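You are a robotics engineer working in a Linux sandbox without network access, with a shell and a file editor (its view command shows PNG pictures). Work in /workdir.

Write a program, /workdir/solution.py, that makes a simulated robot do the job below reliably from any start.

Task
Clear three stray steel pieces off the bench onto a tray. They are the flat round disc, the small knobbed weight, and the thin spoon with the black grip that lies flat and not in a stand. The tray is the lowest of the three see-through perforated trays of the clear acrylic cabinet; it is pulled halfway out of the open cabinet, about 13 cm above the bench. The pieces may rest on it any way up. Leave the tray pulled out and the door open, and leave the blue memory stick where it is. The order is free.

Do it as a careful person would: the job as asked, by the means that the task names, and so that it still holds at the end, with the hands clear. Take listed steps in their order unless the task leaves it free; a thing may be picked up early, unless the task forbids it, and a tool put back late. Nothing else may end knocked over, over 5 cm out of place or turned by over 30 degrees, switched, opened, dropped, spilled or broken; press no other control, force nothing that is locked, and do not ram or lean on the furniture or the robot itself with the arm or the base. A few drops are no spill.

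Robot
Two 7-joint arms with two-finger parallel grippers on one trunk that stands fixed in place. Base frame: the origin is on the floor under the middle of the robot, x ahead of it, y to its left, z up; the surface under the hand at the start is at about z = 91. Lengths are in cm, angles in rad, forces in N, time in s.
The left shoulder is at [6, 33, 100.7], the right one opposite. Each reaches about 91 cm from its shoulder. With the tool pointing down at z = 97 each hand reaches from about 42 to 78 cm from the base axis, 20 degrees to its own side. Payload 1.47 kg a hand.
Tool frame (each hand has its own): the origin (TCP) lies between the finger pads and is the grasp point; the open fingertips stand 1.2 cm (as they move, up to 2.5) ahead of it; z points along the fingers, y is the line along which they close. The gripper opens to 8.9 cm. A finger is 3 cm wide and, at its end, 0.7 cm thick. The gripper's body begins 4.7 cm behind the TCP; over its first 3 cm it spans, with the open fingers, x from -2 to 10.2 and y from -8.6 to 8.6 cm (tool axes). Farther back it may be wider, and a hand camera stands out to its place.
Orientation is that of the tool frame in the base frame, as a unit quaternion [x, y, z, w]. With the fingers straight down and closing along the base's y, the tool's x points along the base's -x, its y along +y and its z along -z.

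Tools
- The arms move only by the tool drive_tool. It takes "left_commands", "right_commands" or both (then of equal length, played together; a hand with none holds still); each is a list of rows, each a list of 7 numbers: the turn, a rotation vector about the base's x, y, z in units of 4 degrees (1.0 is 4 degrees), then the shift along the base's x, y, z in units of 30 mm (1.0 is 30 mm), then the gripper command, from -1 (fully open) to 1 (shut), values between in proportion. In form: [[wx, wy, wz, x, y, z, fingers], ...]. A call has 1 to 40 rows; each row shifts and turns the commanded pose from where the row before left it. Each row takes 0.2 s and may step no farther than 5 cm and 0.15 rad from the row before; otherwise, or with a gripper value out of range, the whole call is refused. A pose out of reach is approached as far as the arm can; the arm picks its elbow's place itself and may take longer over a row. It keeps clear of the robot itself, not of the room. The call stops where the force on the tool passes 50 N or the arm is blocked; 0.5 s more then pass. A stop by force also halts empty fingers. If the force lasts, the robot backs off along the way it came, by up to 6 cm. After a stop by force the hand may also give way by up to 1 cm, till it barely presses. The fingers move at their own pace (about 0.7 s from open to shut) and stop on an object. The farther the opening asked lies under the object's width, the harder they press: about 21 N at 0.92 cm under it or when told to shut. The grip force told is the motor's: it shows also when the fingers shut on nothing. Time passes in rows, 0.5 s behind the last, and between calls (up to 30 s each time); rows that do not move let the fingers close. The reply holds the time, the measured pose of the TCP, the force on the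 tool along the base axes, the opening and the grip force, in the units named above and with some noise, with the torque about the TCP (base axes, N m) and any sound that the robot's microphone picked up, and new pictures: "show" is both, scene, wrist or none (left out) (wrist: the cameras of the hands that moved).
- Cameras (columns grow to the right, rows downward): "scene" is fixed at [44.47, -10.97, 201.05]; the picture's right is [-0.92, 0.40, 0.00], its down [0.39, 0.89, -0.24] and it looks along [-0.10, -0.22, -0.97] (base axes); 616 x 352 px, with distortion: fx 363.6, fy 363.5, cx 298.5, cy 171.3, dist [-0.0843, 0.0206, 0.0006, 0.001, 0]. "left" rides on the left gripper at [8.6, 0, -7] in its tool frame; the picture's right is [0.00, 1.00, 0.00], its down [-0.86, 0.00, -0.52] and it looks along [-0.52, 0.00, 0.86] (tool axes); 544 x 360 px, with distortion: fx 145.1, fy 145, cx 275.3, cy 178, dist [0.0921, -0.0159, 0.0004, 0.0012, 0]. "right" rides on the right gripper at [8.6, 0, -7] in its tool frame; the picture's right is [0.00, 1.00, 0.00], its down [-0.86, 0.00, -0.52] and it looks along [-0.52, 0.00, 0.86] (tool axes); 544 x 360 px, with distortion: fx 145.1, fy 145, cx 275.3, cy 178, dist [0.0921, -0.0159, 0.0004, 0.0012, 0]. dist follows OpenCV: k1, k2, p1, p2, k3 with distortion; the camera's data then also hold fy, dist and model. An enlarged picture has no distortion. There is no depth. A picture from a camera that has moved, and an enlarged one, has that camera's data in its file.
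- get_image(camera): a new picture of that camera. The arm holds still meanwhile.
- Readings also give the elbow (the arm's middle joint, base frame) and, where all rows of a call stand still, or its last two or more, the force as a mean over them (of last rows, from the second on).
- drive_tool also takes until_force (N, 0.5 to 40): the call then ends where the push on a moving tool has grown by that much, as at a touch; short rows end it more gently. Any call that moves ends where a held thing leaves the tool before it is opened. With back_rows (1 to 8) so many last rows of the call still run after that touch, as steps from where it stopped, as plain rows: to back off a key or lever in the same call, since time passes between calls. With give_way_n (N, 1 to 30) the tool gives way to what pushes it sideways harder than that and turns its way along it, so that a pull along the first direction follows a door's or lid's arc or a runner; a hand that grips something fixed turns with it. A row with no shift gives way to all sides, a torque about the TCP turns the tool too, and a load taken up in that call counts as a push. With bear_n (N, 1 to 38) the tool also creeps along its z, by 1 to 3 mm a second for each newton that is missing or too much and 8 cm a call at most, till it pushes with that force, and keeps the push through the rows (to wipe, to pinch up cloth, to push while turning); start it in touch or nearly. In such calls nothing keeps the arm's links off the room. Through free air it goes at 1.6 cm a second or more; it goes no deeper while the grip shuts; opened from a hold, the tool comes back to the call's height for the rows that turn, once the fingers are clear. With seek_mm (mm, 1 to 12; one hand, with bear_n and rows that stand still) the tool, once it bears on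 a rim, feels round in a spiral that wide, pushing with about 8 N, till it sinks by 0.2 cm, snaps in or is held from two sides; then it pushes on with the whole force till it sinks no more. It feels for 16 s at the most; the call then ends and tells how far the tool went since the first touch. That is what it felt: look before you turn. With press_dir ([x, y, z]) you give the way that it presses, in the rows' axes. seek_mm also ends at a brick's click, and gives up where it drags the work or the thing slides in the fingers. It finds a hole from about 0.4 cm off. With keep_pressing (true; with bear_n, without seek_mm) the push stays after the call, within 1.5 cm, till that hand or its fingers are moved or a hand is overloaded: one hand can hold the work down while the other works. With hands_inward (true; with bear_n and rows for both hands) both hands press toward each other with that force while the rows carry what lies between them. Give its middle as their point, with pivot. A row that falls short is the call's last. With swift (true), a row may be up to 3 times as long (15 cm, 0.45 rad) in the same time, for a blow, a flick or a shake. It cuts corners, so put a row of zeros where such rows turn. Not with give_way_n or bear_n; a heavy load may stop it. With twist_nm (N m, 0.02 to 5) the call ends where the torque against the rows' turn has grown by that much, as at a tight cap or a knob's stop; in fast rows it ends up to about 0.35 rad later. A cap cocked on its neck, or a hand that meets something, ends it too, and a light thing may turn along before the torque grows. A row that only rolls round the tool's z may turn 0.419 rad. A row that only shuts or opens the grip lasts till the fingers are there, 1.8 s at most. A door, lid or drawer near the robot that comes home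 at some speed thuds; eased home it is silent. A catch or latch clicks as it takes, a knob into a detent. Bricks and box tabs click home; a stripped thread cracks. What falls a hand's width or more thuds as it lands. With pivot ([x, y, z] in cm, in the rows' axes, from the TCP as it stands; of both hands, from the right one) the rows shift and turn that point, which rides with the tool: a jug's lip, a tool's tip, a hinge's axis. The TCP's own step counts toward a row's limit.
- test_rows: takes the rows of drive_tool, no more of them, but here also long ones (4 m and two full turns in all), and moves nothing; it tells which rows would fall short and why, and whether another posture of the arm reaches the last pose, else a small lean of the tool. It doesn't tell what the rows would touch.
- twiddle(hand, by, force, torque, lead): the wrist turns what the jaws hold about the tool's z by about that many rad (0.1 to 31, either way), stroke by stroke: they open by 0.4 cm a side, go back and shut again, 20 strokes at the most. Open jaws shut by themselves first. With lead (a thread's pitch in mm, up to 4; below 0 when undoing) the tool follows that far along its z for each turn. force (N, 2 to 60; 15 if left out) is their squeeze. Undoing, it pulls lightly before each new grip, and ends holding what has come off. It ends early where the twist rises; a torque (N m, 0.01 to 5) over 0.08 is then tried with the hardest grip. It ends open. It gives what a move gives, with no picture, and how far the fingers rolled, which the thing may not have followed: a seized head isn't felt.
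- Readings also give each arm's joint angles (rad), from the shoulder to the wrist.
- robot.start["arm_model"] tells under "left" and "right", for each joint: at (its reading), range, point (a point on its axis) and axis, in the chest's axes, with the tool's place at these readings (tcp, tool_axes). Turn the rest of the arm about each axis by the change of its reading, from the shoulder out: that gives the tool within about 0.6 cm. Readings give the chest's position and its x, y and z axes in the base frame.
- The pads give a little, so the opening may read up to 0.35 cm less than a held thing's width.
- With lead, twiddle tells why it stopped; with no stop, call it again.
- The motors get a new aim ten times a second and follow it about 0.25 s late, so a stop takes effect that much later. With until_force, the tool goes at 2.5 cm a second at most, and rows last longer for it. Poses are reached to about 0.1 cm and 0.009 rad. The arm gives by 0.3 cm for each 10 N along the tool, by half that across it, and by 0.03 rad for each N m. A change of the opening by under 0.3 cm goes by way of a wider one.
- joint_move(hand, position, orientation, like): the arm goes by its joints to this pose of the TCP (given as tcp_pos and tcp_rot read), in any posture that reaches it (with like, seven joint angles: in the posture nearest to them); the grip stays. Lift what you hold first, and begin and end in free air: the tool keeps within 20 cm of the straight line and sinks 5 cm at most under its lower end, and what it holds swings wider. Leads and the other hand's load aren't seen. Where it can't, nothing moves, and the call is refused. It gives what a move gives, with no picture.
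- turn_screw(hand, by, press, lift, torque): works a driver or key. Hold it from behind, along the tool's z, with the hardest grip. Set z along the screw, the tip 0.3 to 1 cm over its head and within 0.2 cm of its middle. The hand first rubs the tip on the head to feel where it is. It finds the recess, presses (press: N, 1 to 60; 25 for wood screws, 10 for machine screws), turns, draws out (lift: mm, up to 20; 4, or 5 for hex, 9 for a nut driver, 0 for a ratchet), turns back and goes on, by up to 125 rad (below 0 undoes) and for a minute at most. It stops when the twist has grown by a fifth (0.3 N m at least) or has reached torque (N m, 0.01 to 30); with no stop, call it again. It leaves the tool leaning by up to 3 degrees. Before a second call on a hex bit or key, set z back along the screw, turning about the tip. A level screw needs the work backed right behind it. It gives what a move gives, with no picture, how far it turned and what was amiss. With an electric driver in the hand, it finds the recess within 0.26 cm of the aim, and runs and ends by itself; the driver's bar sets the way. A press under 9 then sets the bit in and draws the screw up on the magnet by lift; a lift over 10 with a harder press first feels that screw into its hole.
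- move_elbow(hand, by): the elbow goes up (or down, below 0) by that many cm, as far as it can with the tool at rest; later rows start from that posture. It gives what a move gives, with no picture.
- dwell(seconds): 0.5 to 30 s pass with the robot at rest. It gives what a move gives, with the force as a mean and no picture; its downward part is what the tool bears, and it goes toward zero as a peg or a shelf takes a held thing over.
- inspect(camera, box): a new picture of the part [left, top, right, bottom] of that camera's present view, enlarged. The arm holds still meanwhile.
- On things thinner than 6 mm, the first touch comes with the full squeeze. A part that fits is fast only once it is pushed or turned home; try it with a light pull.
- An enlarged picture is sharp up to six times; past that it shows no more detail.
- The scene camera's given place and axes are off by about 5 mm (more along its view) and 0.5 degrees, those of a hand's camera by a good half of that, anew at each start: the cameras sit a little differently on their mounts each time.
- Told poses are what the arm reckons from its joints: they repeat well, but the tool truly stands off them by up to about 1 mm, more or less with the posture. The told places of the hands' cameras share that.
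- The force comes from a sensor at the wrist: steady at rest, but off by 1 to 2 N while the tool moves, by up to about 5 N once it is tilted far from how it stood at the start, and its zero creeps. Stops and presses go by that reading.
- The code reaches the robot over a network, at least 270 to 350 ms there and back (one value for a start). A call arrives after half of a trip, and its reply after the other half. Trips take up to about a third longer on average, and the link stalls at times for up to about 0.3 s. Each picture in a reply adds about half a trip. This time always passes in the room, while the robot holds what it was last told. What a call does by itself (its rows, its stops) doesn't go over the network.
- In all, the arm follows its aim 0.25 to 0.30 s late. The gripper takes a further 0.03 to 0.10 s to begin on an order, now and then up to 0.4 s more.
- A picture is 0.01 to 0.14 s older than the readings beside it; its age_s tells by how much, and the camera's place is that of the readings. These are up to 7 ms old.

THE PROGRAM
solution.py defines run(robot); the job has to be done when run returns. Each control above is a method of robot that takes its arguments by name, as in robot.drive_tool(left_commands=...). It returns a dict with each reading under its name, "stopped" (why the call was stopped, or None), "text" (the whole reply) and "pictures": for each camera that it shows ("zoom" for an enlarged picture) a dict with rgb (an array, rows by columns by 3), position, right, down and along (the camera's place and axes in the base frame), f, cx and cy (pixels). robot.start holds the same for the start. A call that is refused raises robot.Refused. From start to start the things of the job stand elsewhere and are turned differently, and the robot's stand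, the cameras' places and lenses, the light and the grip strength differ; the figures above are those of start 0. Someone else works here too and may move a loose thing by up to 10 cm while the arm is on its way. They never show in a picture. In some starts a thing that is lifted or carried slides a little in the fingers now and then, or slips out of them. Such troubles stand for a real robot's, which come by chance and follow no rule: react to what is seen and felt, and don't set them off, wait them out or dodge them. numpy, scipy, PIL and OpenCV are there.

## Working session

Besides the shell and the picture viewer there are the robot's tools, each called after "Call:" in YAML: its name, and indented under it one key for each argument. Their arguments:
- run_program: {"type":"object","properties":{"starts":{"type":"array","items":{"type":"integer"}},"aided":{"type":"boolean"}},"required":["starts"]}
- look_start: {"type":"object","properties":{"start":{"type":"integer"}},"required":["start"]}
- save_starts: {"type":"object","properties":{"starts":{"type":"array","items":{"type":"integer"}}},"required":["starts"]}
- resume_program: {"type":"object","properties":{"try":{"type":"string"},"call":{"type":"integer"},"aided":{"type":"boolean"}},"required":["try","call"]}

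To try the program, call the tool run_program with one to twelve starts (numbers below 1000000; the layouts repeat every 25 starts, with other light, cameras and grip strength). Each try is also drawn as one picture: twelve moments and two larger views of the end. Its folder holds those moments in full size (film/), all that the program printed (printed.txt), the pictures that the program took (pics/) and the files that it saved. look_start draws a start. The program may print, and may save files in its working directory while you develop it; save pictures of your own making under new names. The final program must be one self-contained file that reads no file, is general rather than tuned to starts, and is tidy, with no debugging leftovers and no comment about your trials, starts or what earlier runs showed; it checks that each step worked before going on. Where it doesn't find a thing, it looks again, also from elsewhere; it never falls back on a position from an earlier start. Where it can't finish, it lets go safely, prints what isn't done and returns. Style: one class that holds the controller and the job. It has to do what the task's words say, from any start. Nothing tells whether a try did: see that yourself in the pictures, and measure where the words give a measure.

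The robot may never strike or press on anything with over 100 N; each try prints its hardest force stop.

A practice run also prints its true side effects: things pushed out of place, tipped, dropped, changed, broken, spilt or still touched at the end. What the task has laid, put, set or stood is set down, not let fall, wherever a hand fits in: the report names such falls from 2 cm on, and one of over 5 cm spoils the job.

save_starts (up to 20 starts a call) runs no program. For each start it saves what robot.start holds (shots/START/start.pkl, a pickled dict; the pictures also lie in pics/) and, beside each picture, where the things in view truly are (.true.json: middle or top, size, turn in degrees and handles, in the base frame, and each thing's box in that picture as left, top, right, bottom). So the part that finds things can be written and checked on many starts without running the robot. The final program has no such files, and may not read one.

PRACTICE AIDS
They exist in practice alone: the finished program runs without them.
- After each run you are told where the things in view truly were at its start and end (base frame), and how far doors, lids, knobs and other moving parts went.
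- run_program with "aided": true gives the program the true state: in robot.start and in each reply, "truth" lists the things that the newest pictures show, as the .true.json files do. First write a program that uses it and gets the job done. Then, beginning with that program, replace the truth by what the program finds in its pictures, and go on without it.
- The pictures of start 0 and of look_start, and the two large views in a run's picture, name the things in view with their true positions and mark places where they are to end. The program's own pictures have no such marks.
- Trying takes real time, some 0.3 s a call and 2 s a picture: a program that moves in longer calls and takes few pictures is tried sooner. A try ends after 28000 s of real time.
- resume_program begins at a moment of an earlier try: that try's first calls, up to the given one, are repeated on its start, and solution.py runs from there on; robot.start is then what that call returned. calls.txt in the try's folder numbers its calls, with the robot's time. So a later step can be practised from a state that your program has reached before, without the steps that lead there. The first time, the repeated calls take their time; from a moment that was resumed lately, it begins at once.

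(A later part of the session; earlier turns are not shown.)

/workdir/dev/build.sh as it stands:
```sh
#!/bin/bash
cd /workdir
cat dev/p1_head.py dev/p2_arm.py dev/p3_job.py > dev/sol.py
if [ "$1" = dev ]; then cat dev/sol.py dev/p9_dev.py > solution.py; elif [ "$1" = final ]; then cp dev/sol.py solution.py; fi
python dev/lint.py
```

```bash
cd /workdir && dev/build.sh dev; grep "^Q" runs/020_start20/log.txt | sed 's/  */ /g'
```

```text
long lines 4
Q [-0.03 -0.57 0.14 1.83 0.39 2.02 -1.47] [ 0.03 0. -0.01 -0. -0.01 -0. 0.01] 0.4
Q [-0.24 -0.88 -0.52 1.32 -0.15 2.67 -1.31] [-0.08 0.03 -0.02 0. -0. -0.01 -0.09] 1.5
Q [-0.22 -0.8 -0.05 2.22 -0.43 2.93 -0.46] [ 0.01 -0. -0.01 -0. 0.01 0. 0.02] 0.2
Q [-0.57 -0.6 0. 1.32 0.2 2.4 -1.24] [ 0.03 -0. -0.01 0. -0. -0. 0.02] 0.4
Q [-0.34 -0.57 -0.01 1.39 0.09 2.46 -1.72] [ 0.08 -0. -0.03 0. -0.01 -0.01 0.05] 1.0
Q [-0.7 -0.33 -0.04 1.66 -0.39 2.42 -1. ] [-0.03 0. 0.02 0. 0.01 -0. -0.01] 0.2
Q [-0.47 -0.64 -0.11 1.94 -0.23 1.87 -1.07] [ 0.03 0. -0.01 -0. -0.01 0.01 0.02] 0.4
Q [-0.2 -0.79 -0.06 1.09 -0.42 1.22 -1.61] [ 0.01 0. 0. -0. -0.01 0.01 -0. ] 0.2
Q [-1.07 -0.09 -0.48 1.56 0.31 1.93 -0.81] [ 0.04 -0. -0.04 0.01 -0. -0.01 0. ] 0.2
Q [-0.3 -0.56 -0.51 1.56 -0.46 1.65 -1.38] [-0. 0. 0. 0. 0. 0. -0.] 0.0
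Q [-0.45 -0.33 0.27 1.17 0.14 2.58 -0.52] [ 0.01 -0. -0. 0. -0.01 -0. 0. ] 0.1
Q [-1. -0.67 -0.34 1.98 -0.4 1.94 -1.41] [-0.01 -0. 0.01 0. 0. -0. 0. ] 0.2
Q [-0.13 -0.68 -0.51 1.31 -0.13 1.67 -2.17] [-0. -0. 0. 0.01 -0. -0. -0. ] 0.1
Q [-0.63 -0.38 -0.14 1.82 -0.78 1.87 -1.38] [ 0.02 0. -0.02 -0. -0. 0.01 0. ] 0.2
Q [-0.53 -0.58 -0.03 1.62 -0.01 1.77 -1.78] [-0.03 0. 0.01 -0. 0.01 0. -0.01] 0.4
Q [-0.95 -0.4 -0.13 1.24 0.07 2.33 -1.72] [ 0.07 -0.01 -0.04 0. -0.01 -0. 0.03] 0.7
Q refused
Q [-0.83 -0.43 -0.46 1.18 0.3 2.02 -1.1 ] [-0.04 0. 0.01 0. 0.02 0. -0.02] 0.3
Q [-0.6 -0.27 -0.35 1.7 -0.13 1.93 -1.56] [ 0.02 0. -0.02 -0. -0.01 0. 0. ] 0.1
Q [-0.33 -0.83 -1.12 1.94 0.15 1.28 -1.04] [ 0. -0. -0. -0. -0. -0. 0.] 0.1
Q [-0.04 -0.77 -0.76 1.28 0.14 1.46 -1.2 ] [-0.02 0.03 -0.02 -0.02 0.04 0.02 -0.02] 0.7
Q [-0.87 -0.47 -0.8 1.18 0.51 2.05 -1.47] [ 0.02 -0.01 -0. 0. -0.01 -0.01 0.01] 0.3
```

```bash
cd /workdir/dev; cat build.sh; wc -l p*.py; cat p1_head.py
```

```text
#!/bin/bash
cd /workdir
cat dev/p1_head.py dev/p2_arm.py dev/p3_job.py > dev/sol.py
if [ "$1" = dev ]; then cat dev/sol.py dev/p9_dev.py > solution.py; elif [ "$1" = final ]; then cp dev/sol.py solution.py; fi
python dev/lint.py
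  484 p1_head.py
  191 p2_arm.py
  621 p3_job.py
   54 p8_lay.py
  105 p9_dev.py
   24 plan1.py
   30 plan2.py
 1509 total
"""Clear a steel disc, a knobbed weight and a spoon off the bench onto the pulled-out tray.

Lengths are in cm and angles in rad.  The tray frame has its origin on the floor under the
middle of the tray's front edge, x into the cabinet and y to the left.  A pose of a tool is
its TCP, its heading (where the hand camera stands out to) and its tilt (above 0 the
fingers lean toward the heading, with the camera on top), so the pads always stand upright.
"""
from collections import namedtuple
from contextlib import suppress
from functools import cache, partial
from itertools import combinations, product
from types import SimpleNamespace as Record

import cv2
import numpy as np
from scipy.sparse.csgraph import dijkstra
from scipy.spatial.distance import cdist
from scipy.spatial.transform import Rotation

HANDS = ("left", "right")
OTHER = {"left": "right", "right": "left"}
PIECES = ("spoon", "disc", "weight")
UP = np.array([0.0, 0.0, 1.0])
LEVEL = 1 - UP

# The furniture, in the tray frame.
BENCH_Z = 91.0
TRAY_Z = BENCH_Z + 13.2
TRAY_HALF_WIDTH = 17.7
TRAY_THICKNESS = 0.4
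HOLE_RADIUS = 0.55
HOLES = np.array([(x, y + 5.8 * k, TRAY_Z - TRAY_THICKNESS / 2)
                  for x, y in ((4.2, -9.65), (10.62, -12.55)) for k in range(5)])
CABINET_FRONT = 16.2
CABINET_TOP = BENCH_Z + 51.0
CABINET_FEET = np.array([(18.2, -16.5, BENCH_Z + 0.5), (18.2, 16.5, BENCH_Z + 0.5)])
DOOR_FOOT = np.array([(14.6, -19.0, BENCH_Z + 0.5), (-21.4, -25.35, BENCH_Z + 0.5)])
SOLIDS = {
    "tray": ((0, -TRAY_HALF_WIDTH, TRAY_Z - TRAY_THICKNESS), (CABINET_FRONT, TRAY_HALF_WIDTH, TRAY_Z)),
    "tray lip": ((0, -16.2, TRAY_Z - 2), (0.7, 16.2, TRAY_Z)),
    "cabinet below the tray": ((CABINET_FRONT, -19, BENCH_Z), (55, 19, TRAY_Z)),
    "cabinet above the tray": ((CABINET_FRONT, -19, TRAY_Z + 9), (55, 19, CABINET_TOP)),
    "cabinet left side": ((CABINET_FRONT, 17, BENCH_Z), (55, 19, CABINET_TOP)),
    "cabinet right side": ((CABINET_FRONT, -45, BENCH_Z), (55, -17, CABINET_TOP)),
    "pillar": ((-23, -70, 0), (90, -43, 250)),
    "back of the bench": ((28, 19, BENCH_Z), (90, 150, BENCH_Z + 25)),
    "balance": ((1, 57, BENCH_Z), (28, 72, BENCH_Z + 10)),
    "balance shield": ((0, 70, BENCH_Z), (28, 150, BENCH_Z + 40)),
}
SEARCH_AREA = ((-32, -24), (27, 72))
TRAY_SEARCH_AREA = ((-1, -19), (19, 19))
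TRAY_FLOOR = ((2.0, -15.5), (30, 15.5))  # where a piece's middle must be to rest safely
FREE_TRAY_AREA = ((2.6, -14.8), (24, 14.8))
TRAY_SPOTS = list(product((5.3, 7.4, 9.5, 11.7, 13.9), np.arange(-12, 13.1, 2.5), [TRAY_Z]))
LANES = {"weight": -4.0, "disc": 3.0, "spoon": 12.0}  # side by side, filled from the door's side
# What a hand camera is aimed at to see the tray, and then the bench, and the tilt that is best for it.
LOOKOUTS = (((8, 1, TRAY_Z), 0.35), ((-8, 32, BENCH_Z + 10), 0.35), ((0, 4, BENCH_Z + 3), 1.0),
            ((-16, -2, BENCH_Z + 10), 0.35), ((12, 36, BENCH_Z + 8), 0.6), ((-16, 52, BENCH_Z + 10), 0.35))

# The pieces.  Each is a list of convex parts: "round" ones about z, as (height, radius)
# pairs, and "block" ones, as two corners.  The first part is the one to grip.
WEIGHT_RADIUS = 1.08
PARTS = {
    "disc": [("round", ((-0.4, 2.5), (0.4, 2.5)))],
    "weight": [("round", ((-1.4, WEIGHT_RADIUS), (1.3, WEIGHT_RADIUS))),
               ("round", ((2.05, 0.62), (2.3, 0.77), (2.58, 0.62)))],
    "spoon": [("block", ((-0.5, -1.6, -1.4), (1.2, 1.6, 1.4))),
              ("block", ((-1.2, -1.6, -1.0), (-0.5, 1.6, 1.0))),
              ("block", ((1.2, -0.14, -0.14), (11.2, 0.14, 0.14)))],
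}
RIM_POINTS = 32
# The ways a piece can rest: its turn from the above (a rotation vector in quarter turns), the spot on it
# that catches the eye, and how well mere clutter can match its outline.  A sighting's score is its lead over that.
RESTS = {
    "disc": {"flat": Record(turn=(0, 0, 0), spot=(0, 0, 0.7), clutter=0.4)},
    "weight": {"upright": Record(turn=(0, 0, 0), spot=(0, 0, 2.6), clutter=0.2),
               "lying": Record(turn=(0, 1, 0), spot=(2, 0, 1.4), clutter=0.26)},
    "spoon": {"flat": Record(turn=(0, 0, 0), spot=(0, 0, 1.8), clutter=0.5),
              "on edge": Record(turn=(1, 0, 0), spot=(0, 0, 2.1), clutter=0.55)},
}
SURE_SCORE = 0.12
SURE_SCORE_ON_TRAY = 0.3
# Where the pads can hold a piece, the best place first: its width there, the heights between which
# they bear on it, the hand's turn from its x, and how far along its x.
Hold = namedtuple("Hold", "width low high turn shift", defaults=(0.0, 0.0))
HOLDS = {
    ("disc", "flat"): [Hold(5.0, 0.0, 0.35)],
    ("weight", "upright"): [Hold(2.16, 0.0, 2.7), Hold(1.54, 2.7, 3.9)],
    ("weight", "lying"): [Hold(2.16, 0.0, 1.7), Hold(4.0, 0.0, 1.7, np.pi / 2, 0.6)],
    ("spoon", "flat"): [Hold(3.2, 0.0, 2.8), Hold(2.4, 1.7, 2.4, np.pi / 2)],
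    ("spoon", "on edge"): [Hold(2.8, 0.0, 3.2), Hold(2.4, 1.9, 3.2, np.pi / 2)],
}
TIP_ON_DISC = Hold(0.0, 0.7, 0.8, 0.0, -1.6)

# The robot.
FULL_OPENING = 8.88
PAD_HALF_WIDTH = 1.5
FINGER_SPHERES = 32
UPPER_SPHERES = 10
STRETCHED_ELBOW = 0.55
JOINT_LEVERS = np.array([55, 55, 40, 45, 25, 30, 11])  # about how far a turn of each joint moves the arm
TRUNK = np.array([(-5.0, 0.0, z, 4.5) for z in range(76, 150, 5)] + [(-5.0, y, 150.0, 9.0) for y in (-7, 0, 7)])

# The handling.
TILTS = np.radians([-52, -45, -30, -15, 0, 15, 30, 45, 55, 63, 70, 75, 81])
HEADINGS = np.radians(np.arange(-180, 180, 15))
FINGER_ROOMS = (2.8, 1.2)  # by so much the fingers open wider than a piece: as a rule, and in a tight place
APPROACH = 9.0  # the straight way along the fingers to a piece
LIFT = 0.7  # the straight way up that comes before drawing back
HOVER = {"spoon": 4.2, "disc": 3.0, "weight": 3.0}  # a carried piece's height above the tray
EASY_COST = 1.5  # a plan this good is taken without weighing the other pieces
HARD_COST = 6.0  # from a plan this bad on, less plain holds are weighed too
LOOK_DISTANCE = 20.0
ROUNDS = 14

TOP_VIEW_SCALE = 10  # pixels per cm


def unit(vectors):
    return vectors / np.maximum(np.linalg.norm(vectors, axis=-1, keepdims=True), 1e-9)


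def wrap(angle):
    return (angle + np.pi) % (2 * np.pi) - np.pi


def bearing(angle):
    """The level unit vector(s) in that direction."""
    return np.stack([np.cos(angle), np.sin(angle), np.zeros_like(angle, dtype=float)], -1)


def azimuth(vectors):
    return np.arctan2(vectors[..., 1], vectors[..., 0])


def about_z(angle):
    """The matrix (or matrices) of a turn about the vertical."""
    ahead = bearing(angle)
    return np.stack([ahead, bearing(angle + np.pi / 2), np.broadcast_to(UP, ahead.shape)], -1)


def tip_length(opening):
    """How far the fingertips stand ahead of the TCP: they swing on 5.5 cm links."""
    return np.sqrt(5.5 ** 2 - (opening / 2 - 0.9) ** 2) - 2.97


def project(view, points):
    """Pixels (column, row) of points in a picture."""
    rays = np.asarray(points) - view["position"]
    depth = np.maximum(rays @ view["along"], 1e-3)
    x, y = rays @ view["right"] / depth, rays @ view["down"] / depth
    if "dist" in view:
        k1, k2, p1, p2, k3 = view["dist"]
        r2 = np.minimum(x * x + y * y, 5.0)
        gain = 1 + r2 * (k1 + r2 * (k2 + r2 * k3))
        x, y = (x * gain + 2 * p1 * x * y + p2 * (r2 + 2 * x * x),
                y * gain + 2 * p2 * x * y + p1 * (r2 + 2 * y * y))
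    return np.stack([view["cx"] + view["f"] * x, view["cy"] + view.get("fy", view["f"]) * y], -1)


def sample(image, pixels):
    """Values of an image between its pixels; 0 outside it."""
    values = cv2.remap(image, pixels.reshape(len(pixels), -1, 2).astype(np.float32), None, cv2.INTER_LINEAR)
    return values.reshape(pixels.shape[:-1] + image.shape[2:])


def blur(image, sigma):
    return cv2.GaussianBlur(image, (0, 0), sigma)


def grey(view):
    if "grey" not in view:
        view["grey"] = view["rgb"].astype(np.float32).mean(axis=2)
    return view["grey"]


def edge_energy(view):
    """The squared gradient of the log brightness, without soft shading: its size, and a vector at twice its angle."""
    if "energy" not in view:
        image = np.log(grey(view) + 15)
        image = blur(image, 0.7) - blur(image, 4)
        x, y = (view.get("clear", 1) * cv2.Scharr(image, -1, *order) / 32 for order in ((1, 0), (0, 1)))
        view["energy"] = x * x + y * y, np.dstack([x * x - y * y, 2 * x * y])
    return view["energy"]


def edge_field(view, sigma):
    """Edges as doubled-angle vectors, near 1 in size for all that stand out of the grain."""
    if ("edges", sigma) not in view:
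        size, vectors = edge_energy(view)
        grain = max(9 * float(np.percentile(np.r_[0, size[size > 1e-12][::7]], 40)), 0.01 ** 2)
        view["edges", sigma] = blur(vectors / (blur(size, 1) + grain)[..., None], sigma)
    return view["edges", sigma]


def peaks(image, area, spacing, count):
    """Pixels (column, row) of the highest local maxima within an area."""
    rows, columns = np.nonzero(area & (image == cv2.dilate(image, np.ones((spacing, spacing)))))
    best = np.argsort(-image[rows, columns])[:count]
    return np.column_stack([columns[best], rows[best]])


def on_level(view, pixels, z):
    """Where the rays through pixels of an undistorted picture meet the height z."""
    offsets = (np.asarray(pixels, float) - (view["cx"], view["cy"])) / view["f"]
    rays = view["along"] + offsets[..., :1] * view["right"] + offsets[..., 1:] * view["down"]
    return view["position"] + rays * (z - view["position"][2]) / np.minimum(rays[..., 2:], -0.05)


def ring_response(view, radius):
    """How well a circle of that many pixels' radius is drawn round each pixel."""
    half = int(radius) + 3
    rows, columns = np.mgrid[-half:half + 1, -half:half + 1]
    ring = np.exp(-(np.hypot(rows, columns) - radius) ** 2)
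    kernel = ring / ring.sum() * np.exp(2j * np.arctan2(rows, columns))
    field = edge_field(view, 0.8)
    return cv2.filter2D(field[..., 0], -1, kernel.real) + cv2.filter2D(field[..., 1], -1, kernel.imag)


# An outline is an array (n, 2, 3): points on a thing's edges, and the edges' directions there.

def line_outline(start, end, count):
    start, end = np.asarray(start, float), np.asarray(end, float)
    points = start + (np.arange(count)[:, None] + 0.5) / count * (end - start)
    return np.stack([points, np.broadcast_to(unit(end - start), points.shape)], 1)


def circle_outline(centre, radius, count, axis=UP):
    first = unit(np.cross(axis, UP if abs(axis[2]) < 0.9 else (1.0, 0.0, 0.0)))
    angles = np.arange(count)[:, None] * 2 * np.pi / count
    spokes = np.cos(angles) * first + np.sin(angles) * np.cross(axis, first)
    return np.stack([centre + radius * spokes, np.cross(axis, spokes)], 1)


def placed(outline, origin, yaw):
    """An outline turned about the vertical and then shifted."""
    return outline @ about_z(yaw).T + np.array([origin, np.zeros(3)])


def tray_outline(origin, yaw):
    z, half = TRAY_Z - TRAY_THICKNESS / 2, TRAY_HALF_WIDTH
    parts = [circle_outline(hole, HOLE_RADIUS, 10) for hole in HOLES]
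    parts += [line_outline((0, side, z), (CABINET_FRONT - 3, side, z), 25) for side in (-half, half)]
    parts += [circle_outline(foot, 0.8, 15) for foot in CABINET_FEET]
    parts += [line_outline((0, -half, z), (0, half, z), 50), line_outline(*DOOR_FOOT, 30)]
    return placed(np.concatenate(parts), origin, yaw)


def finger_outline(opening):
    """The pads' edges that the hand camera sees against the background, in the tool frame."""
    tip, x, lines = tip_length(opening) - 0.15, PAD_HALF_WIDTH + 0.1, []
    for side in (-1, 1):
        inner, outer = side * (opening / 2 + 0.07), side * (opening / 2 + 0.69)
        lines += [line_outline((x, inner, tip - 0.1), (x, outer, tip - 0.1), 10),
                  line_outline((x - 0.4, inner, tip), (0.4 - x, inner, tip), 20),
                  line_outline((-x, inner, tip - 0.4), (-x, inner, tip - 3.5), 12),
                  line_outline((x, outer, tip - 0.3), (x, outer, tip - 1.4), 12)]
    return np.concatenate(lines)


@cache
def piece_parts(kind, rest):
    """The corners of each part of a piece that rests that way on z = 0."""
    parts = []
    for form, numbers in PARTS[kind]:
        if form == "round":
            parts.append(np.concatenate([circle_outline(z * UP, r, RIM_POINTS)[:, 0] for z, r in numbers]))
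        else:
            parts.append(np.array(list(product(*zip(*numbers)))))
    parts = [Rotation.from_rotvec(np.multiply(RESTS[kind][rest].turn, np.pi / 2)).apply(p) for p in parts]
    return [p - min(q[:, 2].min() for q in parts) * UP for p in parts]


def piece_points(piece):
    """Points spread over a piece, where it is."""
    parts = [part[::max(len(part) // 16, 1)] for part in piece_parts(piece.kind, piece.rest)]
    spines = [np.linspace(part.min(axis=0), part.max(axis=0), 7) for part in parts if np.ptp(part[:, 0]) > 6]
    return np.concatenate(parts + spines) @ about_z(piece.yaw).T + piece.origin


def middle(piece):
    points = piece_points(piece)
    return (points.min(axis=0) + points.max(axis=0)) / 2


def is_up(piece):
    """Whether a piece lies at the height of the tray."""
    return piece.origin[2] > TRAY_Z - 1


def is_same(piece, other):
    return piece.kind == other.kind and np.linalg.norm(piece.origin - other.origin) < 2.0


def is_round(kind, rest):
    """Whether a piece looks the same however it is turned about the vertical."""
    return kind != "spoon" and rest != "lying"


def piece_outline(kind, rest, eye, origin, yaw):
    """The silhouettes of a piece's parts, and the rims of their round ends, as far as eye sees them."""
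    parts = [part @ about_z(yaw).T + origin for part in piece_parts(kind, rest)]
    sight = unit(origin - eye)
    across = np.linalg.svd(sight[None])[2][1:].T * np.linalg.norm(origin - eye)

    def flat(points):
        return ((points - eye) @ across / ((points - eye) @ sight)[:, None]).astype(np.float32)

    hulls = [part[cv2.convexHull(flat(part), returnPoints=False)[:, 0]] for part in parts]
    depths = [part.mean(axis=0) @ sight for part in parts]
    outlines = []
    for (form, _), part, hull, depth in zip(PARTS[kind], parts, hulls, depths):
        rims = [part[:RIM_POINTS], part[-RIM_POINTS:]] if form == "round" else []
        covers = [flat(other) for other, far in zip(hulls, depths) if other is not hull and (far < depth or not rims)]
        for loop in [hull] + [rim for rim in rims if rim.mean(axis=0) @ sight < depth]:
            loop = np.vstack([loop, loop[0]])
            run_up = np.r_[0, np.cumsum(np.linalg.norm(np.diff(flat(loop), axis=0), axis=1))]
            count = int(np.clip(5 * run_up[-1], 12, 48))
            marks = (np.arange(count) + 0.5) * run_up[-1] / count
            points = np.column_stack([np.interp(marks, run_up, c) for c in loop.T])
            outline = np.stack([points, unit(np.diff(loop, axis=0))[np.searchsorted(run_up, marks) - 1]], 1)
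            for cover in covers:
                inward = unit(np.roll(cover, -1, axis=0) - cover) @ ((0, 1), (-1, 0))
                outline = outline[((flat(outline[:, 0])[:, None] - cover) * inward).sum(axis=2).min(axis=1) < 0.02]
            outlines.append(outline)
    return np.concatenate(outlines)


def lying_weight_outline(eye, origin, yaw):
    """A lying weight's flanks mirror the bench and vanish; its back mirrors the room, in stripes from end to end."""
    _, aside, above = (eye - origin) @ about_z(yaw)
    facing = np.arctan2(aside, above) + np.linspace(-1.1, 1.1, 5)
    back = facing[2] / 2 + np.linspace(-0.8, 0.8, 5)
    bands = ((np.linspace(-1.15, 1.05, 5), WEIGHT_RADIUS, back, 0), ((-1.45, 1.35), WEIGHT_RADIUS, back, 1),
             ((1.6, 1.8), 0.4, facing[::2], 0), ((2.05, 2.58), 0.7, facing, 1))
    x, radius, angle, crosswise = np.array([(x, radius, angle, crosswise) for places, radius, angles, crosswise in bands
                                            for x, angle in product(places, angles)]).T
    points = np.column_stack([x, radius * np.sin(angle), WEIGHT_RADIUS + radius * np.cos(angle)])
    directions = np.column_stack([1 - crosswise, crosswise * np.cos(angle), -crosswise * np.sin(angle)])
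    return placed(np.stack([points, directions], 1), origin, yaw)


def outline_support(view, outline, shifts, sigma):
    """How clearly (-1 to 1) an outline's edges show, for each of some shifts."""
    points = outline[:, 0] + np.reshape(shifts, (-1, 1, 3))
    pixels = project(view, points)
    x, y = unit(project(view, points[0] + 0.01 * outline[:, 1]) - pixels[0]).T
    return np.einsum("spk,kp->sp", sample(edge_field(view, sigma), pixels), [y * y - x * x, -2 * x * y]).mean(axis=1)


def fit_outline(view, outline_at, origin, yaw, reach, swing=0.0):
    """Shift (level, by up to reach) and turn (by up to swing) an outline onto a picture's edges."""
    points = outline_at(origin, yaw)[:, 0]
    pixel = np.linalg.norm(points.mean(axis=0) - view["position"]) / view["f"]
    lever = np.linalg.norm((points - origin)[:, :2], axis=1).max()
    stride = 2.0 ** np.ceil(np.log2(max(reach / pixel / 14, swing * lever / pixel / 10, 1.0)))
    while True:
        step = stride * pixel
        ticks = step * np.arange(-np.ceil(reach / step), np.ceil(reach / step) + 1)
        shifts = np.array([(x, y, 0.0) for x in ticks for y in ticks])
        turns = np.ceil(swing * lever / step)
        yaws = yaw + step / lever * np.arange(-turns, turns + 1)
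        scores = np.array([outline_support(view, outline_at(origin, a), shifts, max(0.6 * stride, 0.8)) for a in yaws])
        row, column = np.unravel_index(scores.argmax(), scores.shape)
        origin, yaw = origin + shifts[column], yaws[row]
        if stride <= 0.5:
            return Record(score=float(scores.max()), origin=origin, yaw=yaw)
        reach, swing, stride = 1.4 * step, min(swing, 0.9 * step / lever), stride / 2


def top_view(whole, tiles, centre, span):
    """Join enlarged pictures from one place into one that looks straight down on the level round a centre."""
    position = whole["position"]
    height, width = tiles[0]["rgb"].shape[:2]
    view = dict(position=position, right=np.array([1.0, 0, 0]), down=np.array([0, -1.0, 0]), along=-UP,
                f=TOP_VIEW_SCALE * (position[2] - centre[2]), cx=0.0, cy=0.0, level=centre[2])
    view["cx"], view["cy"] = span * TOP_VIEW_SCALE - project(view, centre)
    ticks = np.arange(2 * span * TOP_VIEW_SCALE)
    view["ground"] = ground = on_level(view, np.stack(np.meshgrid(ticks, ticks), -1), centre[2])
    plain = sample(grey(whole), project(whole, ground[::4, ::4]))
    total, weights = np.zeros(ground.shape, np.float32), np.zeros(ground.shape[:2], np.float32)
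    for tile in tiles:
        pixels = project(dict(tile, position=position), ground)
        weight = np.clip(np.minimum(pixels - 1, (width - 2, height - 2) - pixels), 0, 40).prod(axis=-1)
        patch = sample(tile["rgb"].astype(np.float32), pixels)
        shared = (weight[::4, ::4] > 0) & (plain > 0)
        if shared.any():
            exposure = np.percentile(plain[shared], 75) / np.percentile(patch[::4, ::4][shared].mean(axis=1), 75)
            total += patch * (exposure * weight)[..., None]
            weights += weight
    view["rgb"] = total / np.maximum(weights, 1e-6)[..., None]
    view["clear"] = cv2.erode(weights, np.ones((9, 9))) > 0
    return view


def covered_by(view, spheres):
    """The pixels of a top view that look at any of the spheres, but for the camera's own."""
    rays = unit(view["ground"][::3, ::3] - view["position"]).astype(np.float32)
    covered = np.zeros(rays.shape[:2], np.uint8)
    for *centre, radius in spheres:
        sight = np.float32(centre - view["position"])
        if sight @ sight > (radius + 3) ** 2:
            covered |= rays @ sight > np.sqrt(sight @ sight - radius ** 2)
    return cv2.resize(covered, view["clear"].shape, interpolation=cv2.INTER_NEAREST) > 0


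def camera_error(view, tcp, tool, opening):
    """How far a hand camera sits off its told place, in the tool frame, judged by the fingers in view."""
    view = dict(view, grey=np.minimum(grey(view), 90))
    outline = finger_outline(opening) @ tool.T + np.array([tcp, np.zeros(3)])
    shift = np.zeros(3)
    for step, count in ((0.2, 5), (0.08, 3), (0.03, 3)):
        shifts = shift + step * np.array(list(product(range(-count, count + 1), repeat=3)))
        scores = outline_support(view, outline, shifts, max(0.8, 7 * step))
        shift = shifts[scores.argmax()]
    return -shift @ tool if scores.max() > 0.6 else np.zeros(3)


def find_tray(view):
    """The best match of the tray in a top view, starting from the pattern of its holes."""
    response = ring_response(view, HOLE_RADIUS * TOP_VIEW_SCALE)
    yaws = np.radians(np.arange(-100.0, 100.0))
    patterns = HOLES * LEVEL @ about_z(yaws).mT
    origins = on_level(view, peaks(response, view["clear"], 15, 60), HOLES[0, 2])[:, None, None] - patterns
    holes = project(view, origins[..., None, :] + patterns[:, None])
    scores = sample(cv2.dilate(response, np.ones((5, 5))), holes).mean(axis=-1)
    fits = []
    for _ in range(20):
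        best = np.unravel_index(scores.argmax(), scores.shape)
        fits.append(fit_outline(view, tray_outline, origins[best] * LEVEL, yaws[best[1]], 0.5, 0.02))
        scores[np.linalg.norm(origins - origins[best], axis=-1) < 1.5] = -1
    return max(fits, key=lambda fit: fit.score)


def piece_cue(view, kind):
    """A map of a top view that reaches about 1 at what is round, dark or glittering like that piece."""
    if kind == "disc":
        height = view["position"][2] - view["level"]
        return ring_response(view, 2.45 * TOP_VIEW_SCALE * height / (height - 0.7)) / 0.4
    if kind == "spoon":
        around = cv2.morphologyEx(blur(grey(view), 2), cv2.MORPH_CLOSE, np.ones((7 * TOP_VIEW_SCALE,) * 2))
        return blur(view["clear"] * (1 - (grey(view) + 15) / (around + 15)), 0.7 * TOP_VIEW_SCALE) / 0.45
    size, vectors = (blur(image, 2.5) for image in edge_energy(view))
    glitter = blur(np.sqrt(np.maximum(size - np.linalg.norm(vectors, axis=2), 0)), 0.5 * TOP_VIEW_SCALE)
    return (glitter - blur(glitter, 1.5 * TOP_VIEW_SCALE)) / 0.03


def fit_piece(view, kind, rest, pixel):
    """The best match of a piece that rests that way and catches the eye at that pixel."""
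    model, eye = RESTS[kind][rest], view["position"]
    outline_at = partial(lying_weight_outline, eye) if rest == "lying" else partial(piece_outline, kind, rest, eye)
    spot = on_level(view, pixel, view["level"] + model.spot[2])
    yaws, swing = ([0.0], 0.0) if is_round(kind, rest) else (np.arange(6) * np.pi / 3, np.pi / 6)
    fits = [fit_outline(view, outline_at, spot - about_z(yaw) @ model.spot, yaw, 1.2, swing) for yaw in yaws]
    fit = max(fits, key=lambda fit: fit.score)
    piece = Record(kind=kind, rest=rest, origin=fit.origin, yaw=fit.yaw, score=fit.score - model.clutter)
    if kind == "weight":  # so small that corners of other things match it, but those have edges round them
        around = np.stack([circle_outline(middle(piece), radius, 32)[:, 0] for radius in (3.2, 3.8)])
        piece.score -= 0.5 * np.linalg.norm(sample(edge_field(view, 0.8), project(view, around)), axis=-1).mean()
    return piece


def find_pieces(view, kind, area):
    """The likeliest places of a piece within an area of a top view."""
    if kind not in view:
        view[kind] = piece_cue(view, kind), {}
    cue, fits = view[kind]
    pixels = [tuple(pixel) for pixel in peaks(cue, area & (cue > 0.8), 25, 5)]
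    for pixel in set(pixels) - set(fits):
        fits[pixel] = max((fit_piece(view, kind, rest, pixel) for rest in RESTS[kind]), key=lambda fit: fit.score)
    return [fits[pixel] for pixel in pixels if fits[pixel].score > 0]


def find_stick(view, area):
    """Points over the blue memory stick and its plug, or None."""
    red, green, blue = np.moveaxis(blur(view["rgb"], 1.5), 2, 0)
    coloured = area & (blue > 1.35 * red + 10) & (blue > 1.05 * green)
    for contour in cv2.findContours(coloured.astype(np.uint8), cv2.RETR_EXTERNAL, cv2.CHAIN_APPROX_SIMPLE)[0]:
        if 6 < cv2.contourArea(contour) / TOP_VIEW_SCALE ** 2 < 25:
            centre, sides, angle = cv2.minAreaRect(contour)
            along = bearing(np.radians(90 * (sides[1] > sides[0]) - angle))
            corners = np.array(list(product(np.linspace(-4, 4, 5), (-1.1, 1.1), (-0.6, 0.6))))
            return on_level(view, centre, BENCH_Z + 0.6) + corners @ [along, np.cross(UP, along), UP]
    return None
```

```bash
cd /workdir/dev; cat p2_arm.py
```

```text
def tool_axes(poses):
    """The tool's axes at a pose, as the columns of a matrix (or of several)."""
    heading, tilt = poses[..., 3], poses[..., 4]
    ahead, cos, sin = bearing(heading), np.cos(tilt)[..., None], np.sin(tilt)[..., None]
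    return np.stack([cos * ahead + sin * UP, bearing(heading - np.pi / 2), sin * ahead - cos * UP], -1)


def pose_of(tcp, axes):
    heading, tilt = np.arctan2(axes[..., 0, 1], -axes[..., 1, 1]), np.arctan2(axes[..., 2, 0], -axes[..., 2, 2])
    return np.concatenate([tcp, np.stack([heading, tilt], -1)], -1)


def shifted(poses, up=0.0, back=0.0):
    """Poses raised, and drawn back along the fingers."""
    poses = np.array(poses)
    poses[..., :3] += np.multiply.outer(up, UP) - back * tool_axes(poses)[..., 2]
    return poses


def arm_model(start, hand):
    model, chest = start["arm_model"][hand], np.array(start["chest axes"])
    axes = unit(np.array(model["axis"]) @ chest)
    points = np.vstack([model["point"], model["tcp"]]) @ chest + start["chest position"]
    column = as_spheres(points[0] + np.outer((-21, -14, -7, 0), UP), 8.0)
    return Record(at=np.array(model["at"]), range=np.array(model["range"]), axes=axes, sense=np.sign(axes[0, 2]),
                  cross=np.cross(np.eye(3), axes[:, None]), links=np.diff(points, axis=0), shoulder=points[0],
                  tool=(np.array(model["tool_axes"]) @ chest).T, column=column)


def forward(arm, angles):
    """The TCP, the tool's axes and each joint's point and axis, for postures (n, 7)."""
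    angles = np.atleast_2d(angles) - arm.at
    sin, versine = np.sin(angles)[..., None, None], (1 - np.cos(angles))[..., None, None]
    turns = np.eye(3) + sin * arm.cross + versine * (arm.cross @ arm.cross)
    for joint in range(1, 7):
        turns[:, joint] = turns[:, joint - 1] @ turns[:, joint]
    links = np.einsum("njab,jb->nja", turns, arm.links)
    ends = arm.shoulder + np.cumsum(links, axis=1)
    return Record(tcp=ends[:, 6], tool=turns[:, 6] @ arm.tool, points=ends - links,
                  axes=np.einsum("njab,jb->nja", turns, arm.axes))


def inverse(arm, angles, poses, steps, ease=1.0):
    """Move postures to poses by the least joint motion, as the robot does; also tells the misses."""
    angles, tcp, tool = np.array(angles, float), poses[:, :3], tool_axes(poses)
    for _ in range(steps):
        now = forward(arm, angles)
        miss = np.hstack([tcp - now.tcp, 30 * Rotation.from_matrix(tool @ now.tool.mT).as_rotvec()])
        jacobian = np.concatenate([np.cross(now.axes, now.tcp[:, None] - now.points), 30 * now.axes], -1)
        eased = jacobian.mT * ease
        move = (eased.mT @ np.linalg.solve(eased @ jacobian + 0.5 * np.eye(6), miss[..., None]))[..., 0]
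        angles += move / np.maximum(1, np.abs(move).max(axis=1, keepdims=True) / 0.3)
    return angles, np.linalg.norm(miss, axis=1)


def joint_room(arm, angles):
    """How far each posture is from a joint's end or from a stretched elbow."""
    room = np.minimum(angles - arm.range[:, 0], arm.range[:, 1] - angles).min(axis=-1)
    return np.minimum(room, angles[..., 3] - STRETCHED_ELBOW)


def plain_postures(arm, poses, twist=0.0):
    """Elbow-up postures for poses (n), with the upper arm twisted so, and their joint room (below 0: none)."""
    fingers = tool_axes(poses)[..., 2]
    aim = azimuth(poses[:, :3] - 25 * fingers - arm.shoulder)
    lean = np.arcsin(np.sum(fingers * bearing(aim), axis=1))
    seeds = np.column_stack(np.broadcast_arrays(aim - twist, -0.3, twist, 1.6, 0.0, 1.8 - lean, aim - poses[:, 3]))
    seeds[:, ::2] *= arm.sense
    angles, miss = inverse(arm, seeds, poses, 18, ease=(1, 1, 0.03, 1, 1, 1, 1))
    angles = wrap(angles)
    return angles, np.where(miss < 0.05, joint_room(arm, angles), -1.0)


# Bodies are arrays (..., 4) of spheres: x, y, z and radius.

@cache
def hand_spheres(opening):
    """The hand in the tool frame; the first FINGER_SPHERES are its fingers."""
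    tip, half = tip_length(opening), opening / 2
    one_side = [(x, half + 0.35, tip - z, 0.45) for x in (-1.2, 0, 1.2) for z in (0.35, 1.6, 2.8, 4.0)]
    one_side += [(x, half + 0.65, tip - z, 0.75) for x in (-0.6, 0.6) for z in (1.5, 3.0)]
    one_side += [(x, half + 1.0, tip - 4.6, 1.0) for x in (-0.7, 0.7)]
    one_side += [(0, half + 2.5, tip - 6.0, 1.4), (0, half + 3.9, tip - 7.4, 1.0)]
    one_side += [(x, y, -5.7, 1.2) for x in (-1.0, 1.0) for y in (0.8, 2.4, 4.0)]
    for z in (-7.0, -8.5, -10.0, -12.0, -14.0):
        radius = np.interp(z, (-14.5, -4.7), (3.9, 2.1))
        one_side += [(0, share * (5.5 - radius), z, radius) for share in (0.33, 1.0)]
    one_side += [(0, 4.3, -16.3, 1.3), (-5.1, 1.2, -8.45, 0.5), (-5.1, 1.2, -11.4, 0.5)]
    one_side += [(x, 0.9, z, 0.6) for x, z in ((9.38, -7.0), (10.3, -8.36), (7.98, -7.83), (8.92, -9.2))]
    spheres = [(x, side * y, z, r) for x, y, z, r in one_side for side in (-1, 1)]
    spheres += [(0, 0, z, 4.1) for z in (-16.5, -19.5, -22.5, -25.5)]
    return np.array(spheres + [(-3.7, 0, -9.9, 1.85), (6.0, 0, -10.3, 1.2), (9.15, 0, -8.1, 1.4)])


def as_spheres(points, radius):
    return np.concatenate([points, np.broadcast_to(radius, points.shape[:-1] + (1,))], -1)


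def moved(spheres, origins, axes):
    """A body at poses (...): (..., spheres, 4)."""
    return as_spheres(spheres[..., :3] @ axes.mT + origins[..., None, :], spheres[..., 3:])


def lowest(spheres):
    return (spheres[..., 2] - spheres[..., 3]).min(axis=-1)


def arm_spheres(arm, angles):
    """The links in postures (n): (n, spheres, 4).  The first UPPER_SPHERES reach to the elbow."""
    now = forward(arm, angles)
    shoulder, upper, elbow, wrist = (now.points[:, k] for k in (1, 2, 3, 4))
    back = -arm.sense * now.axes[:, 4]
    spheres = [(shoulder + share * (upper - shoulder), 5.5) for share in (0.45, 0.65)]
    joints = [(0.77 * shoulder + 0.23 * upper, 1), (elbow, 3),
              (0.5 * elbow + 0.35 * upper + 0.15 * shoulder, 3), ((elbow + wrist + 23 * back) / 2, 3)]
    spheres += [(point + side * now.axes[:, joint], 5.5) for point, joint in joints for side in (-4, 4)]
    spheres += [(wrist + length * back, 5.0) for length in (23, 18, 13)]
    spheres += [(wrist + length * back + side * now.axes[:, 5], 4.8) for length in (6, 0) for side in (-3, 3)]
    return np.stack([as_spheres(centres, radius) for centres, radius in spheres], 1)


def whole_arm_spheres(arm, angles, opening=FULL_OPENING):
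    now = forward(arm, angles)
    return np.concatenate([arm_spheres(arm, angles), moved(hand_spheres(opening), now.tcp, now.tool)], 1)


def box(origin, yaw, low, high):
    """An upright box between two corners of a turned frame: centre, half sizes and yaw."""
    low, high = np.asarray(low, float), np.asarray(high, float)
    return np.r_[origin + about_z(yaw) @ (low + high) / 2, (high - low) / 2, yaw]


def box_round(points):
    """The smallest upright box round some points."""
    (x, y), (length, width), angle = cv2.minAreaRect(points[:, :2].astype(np.float32))
    low, high = points[:, 2].min(), points[:, 2].max()
    return np.array([x, y, (low + high) / 2, length / 2, width / 2, (high - low) / 2, np.radians(angle)])


def clearance(spheres, boxes):
    """The least gap between each body (..., spheres, 4) and any of the boxes."""
    gap = np.full(spheres.shape[:-2], np.inf)
    for item in boxes:
        beyond = np.abs((spheres[..., :3] - item[:3]) @ about_z(item[6])) - item[3:6]
        distance = np.sqrt(np.einsum("...i,...i", *[np.maximum(beyond, 0)] * 2))
        gap = np.minimum(gap, (distance - spheres[..., 3]).min(axis=-1))
    return gap


def separation(spheres, others):
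    """The least gap between each body (..., spheres, 4) and one other body."""
    distance = cdist(spheres[..., :3].reshape(-1, 3), others[:, :3]) - others[:, 3]
    return (distance.min(axis=1).reshape(spheres.shape[:-1]) - spheres[..., 3]).min(axis=-1)


def shortfall(value, least, wanted):
    """A cost that is 0 from the wanted value up, 1 at the least value and endless below that."""
    return np.where(value < least, np.inf, (np.maximum(wanted - value, 0) / (wanted - least)) ** 2)


def laden_hand(plan):
    """The hand with the piece that it has hold of, in the tool frame."""
    carried = as_spheres((piece_points(plan.piece) - plan.grasp[:3]) @ tool_axes(plan.grasp), 0.0)
    return np.vstack([hand_spheres(plan.width), carried])


def grasp_poses(piece, hold):
    """Poses at which the pads have that hold of a piece, as low as the hand's body allows."""
    pad = np.array(list(product(np.linspace(-1, 1, 16) * PAD_HALF_WIDTH, [0], np.linspace(0, -2.2, 12))))
    pad[:, 2] += tip_length(hold.width)
    sides = product(HEADINGS, [0.0]) if is_round(piece.kind, piece.rest) else product([piece.yaw], (0.0, np.pi))
    sides = [(piece.origin + hold.shift * bearing(yaw), wrap(yaw + hold.turn + flip)) for yaw, flip in sides]
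    deep, shallow = np.interp((0.14, 0.65), (0, 1), (hold.low, hold.high))
    poses = []
    for tilt in TILTS:
        axes = tool_axes(np.array([0, 0, 0, 0, tilt]))
        ahead, _, above = axes @ pad.T
        body = moved(hand_spheres(hold.width)[FINGER_SPHERES:], np.zeros(3), axes)
        height = max(deep - 0.08 - above.min(), 0.4 - lowest(body))
        if height + above.min() < shallow:
            offset = ahead[height + above < hold.high].mean()
            poses += [(*(spot + height * UP - offset * bearing(heading)), heading, tilt) for spot, heading in sides]
    return np.array(poses)


def grips(piece):
    """The holds of a piece, each with an opening of the fingers on the way to it; the plainest first."""
    options = [(hold, hold.width + room) for room in FINGER_ROOMS for hold in HOLDS[piece.kind, piece.rest]]
    return options + [(TIP_ON_DISC, 0.0)] if piece.kind == "disc" and not is_up(piece) else options
```

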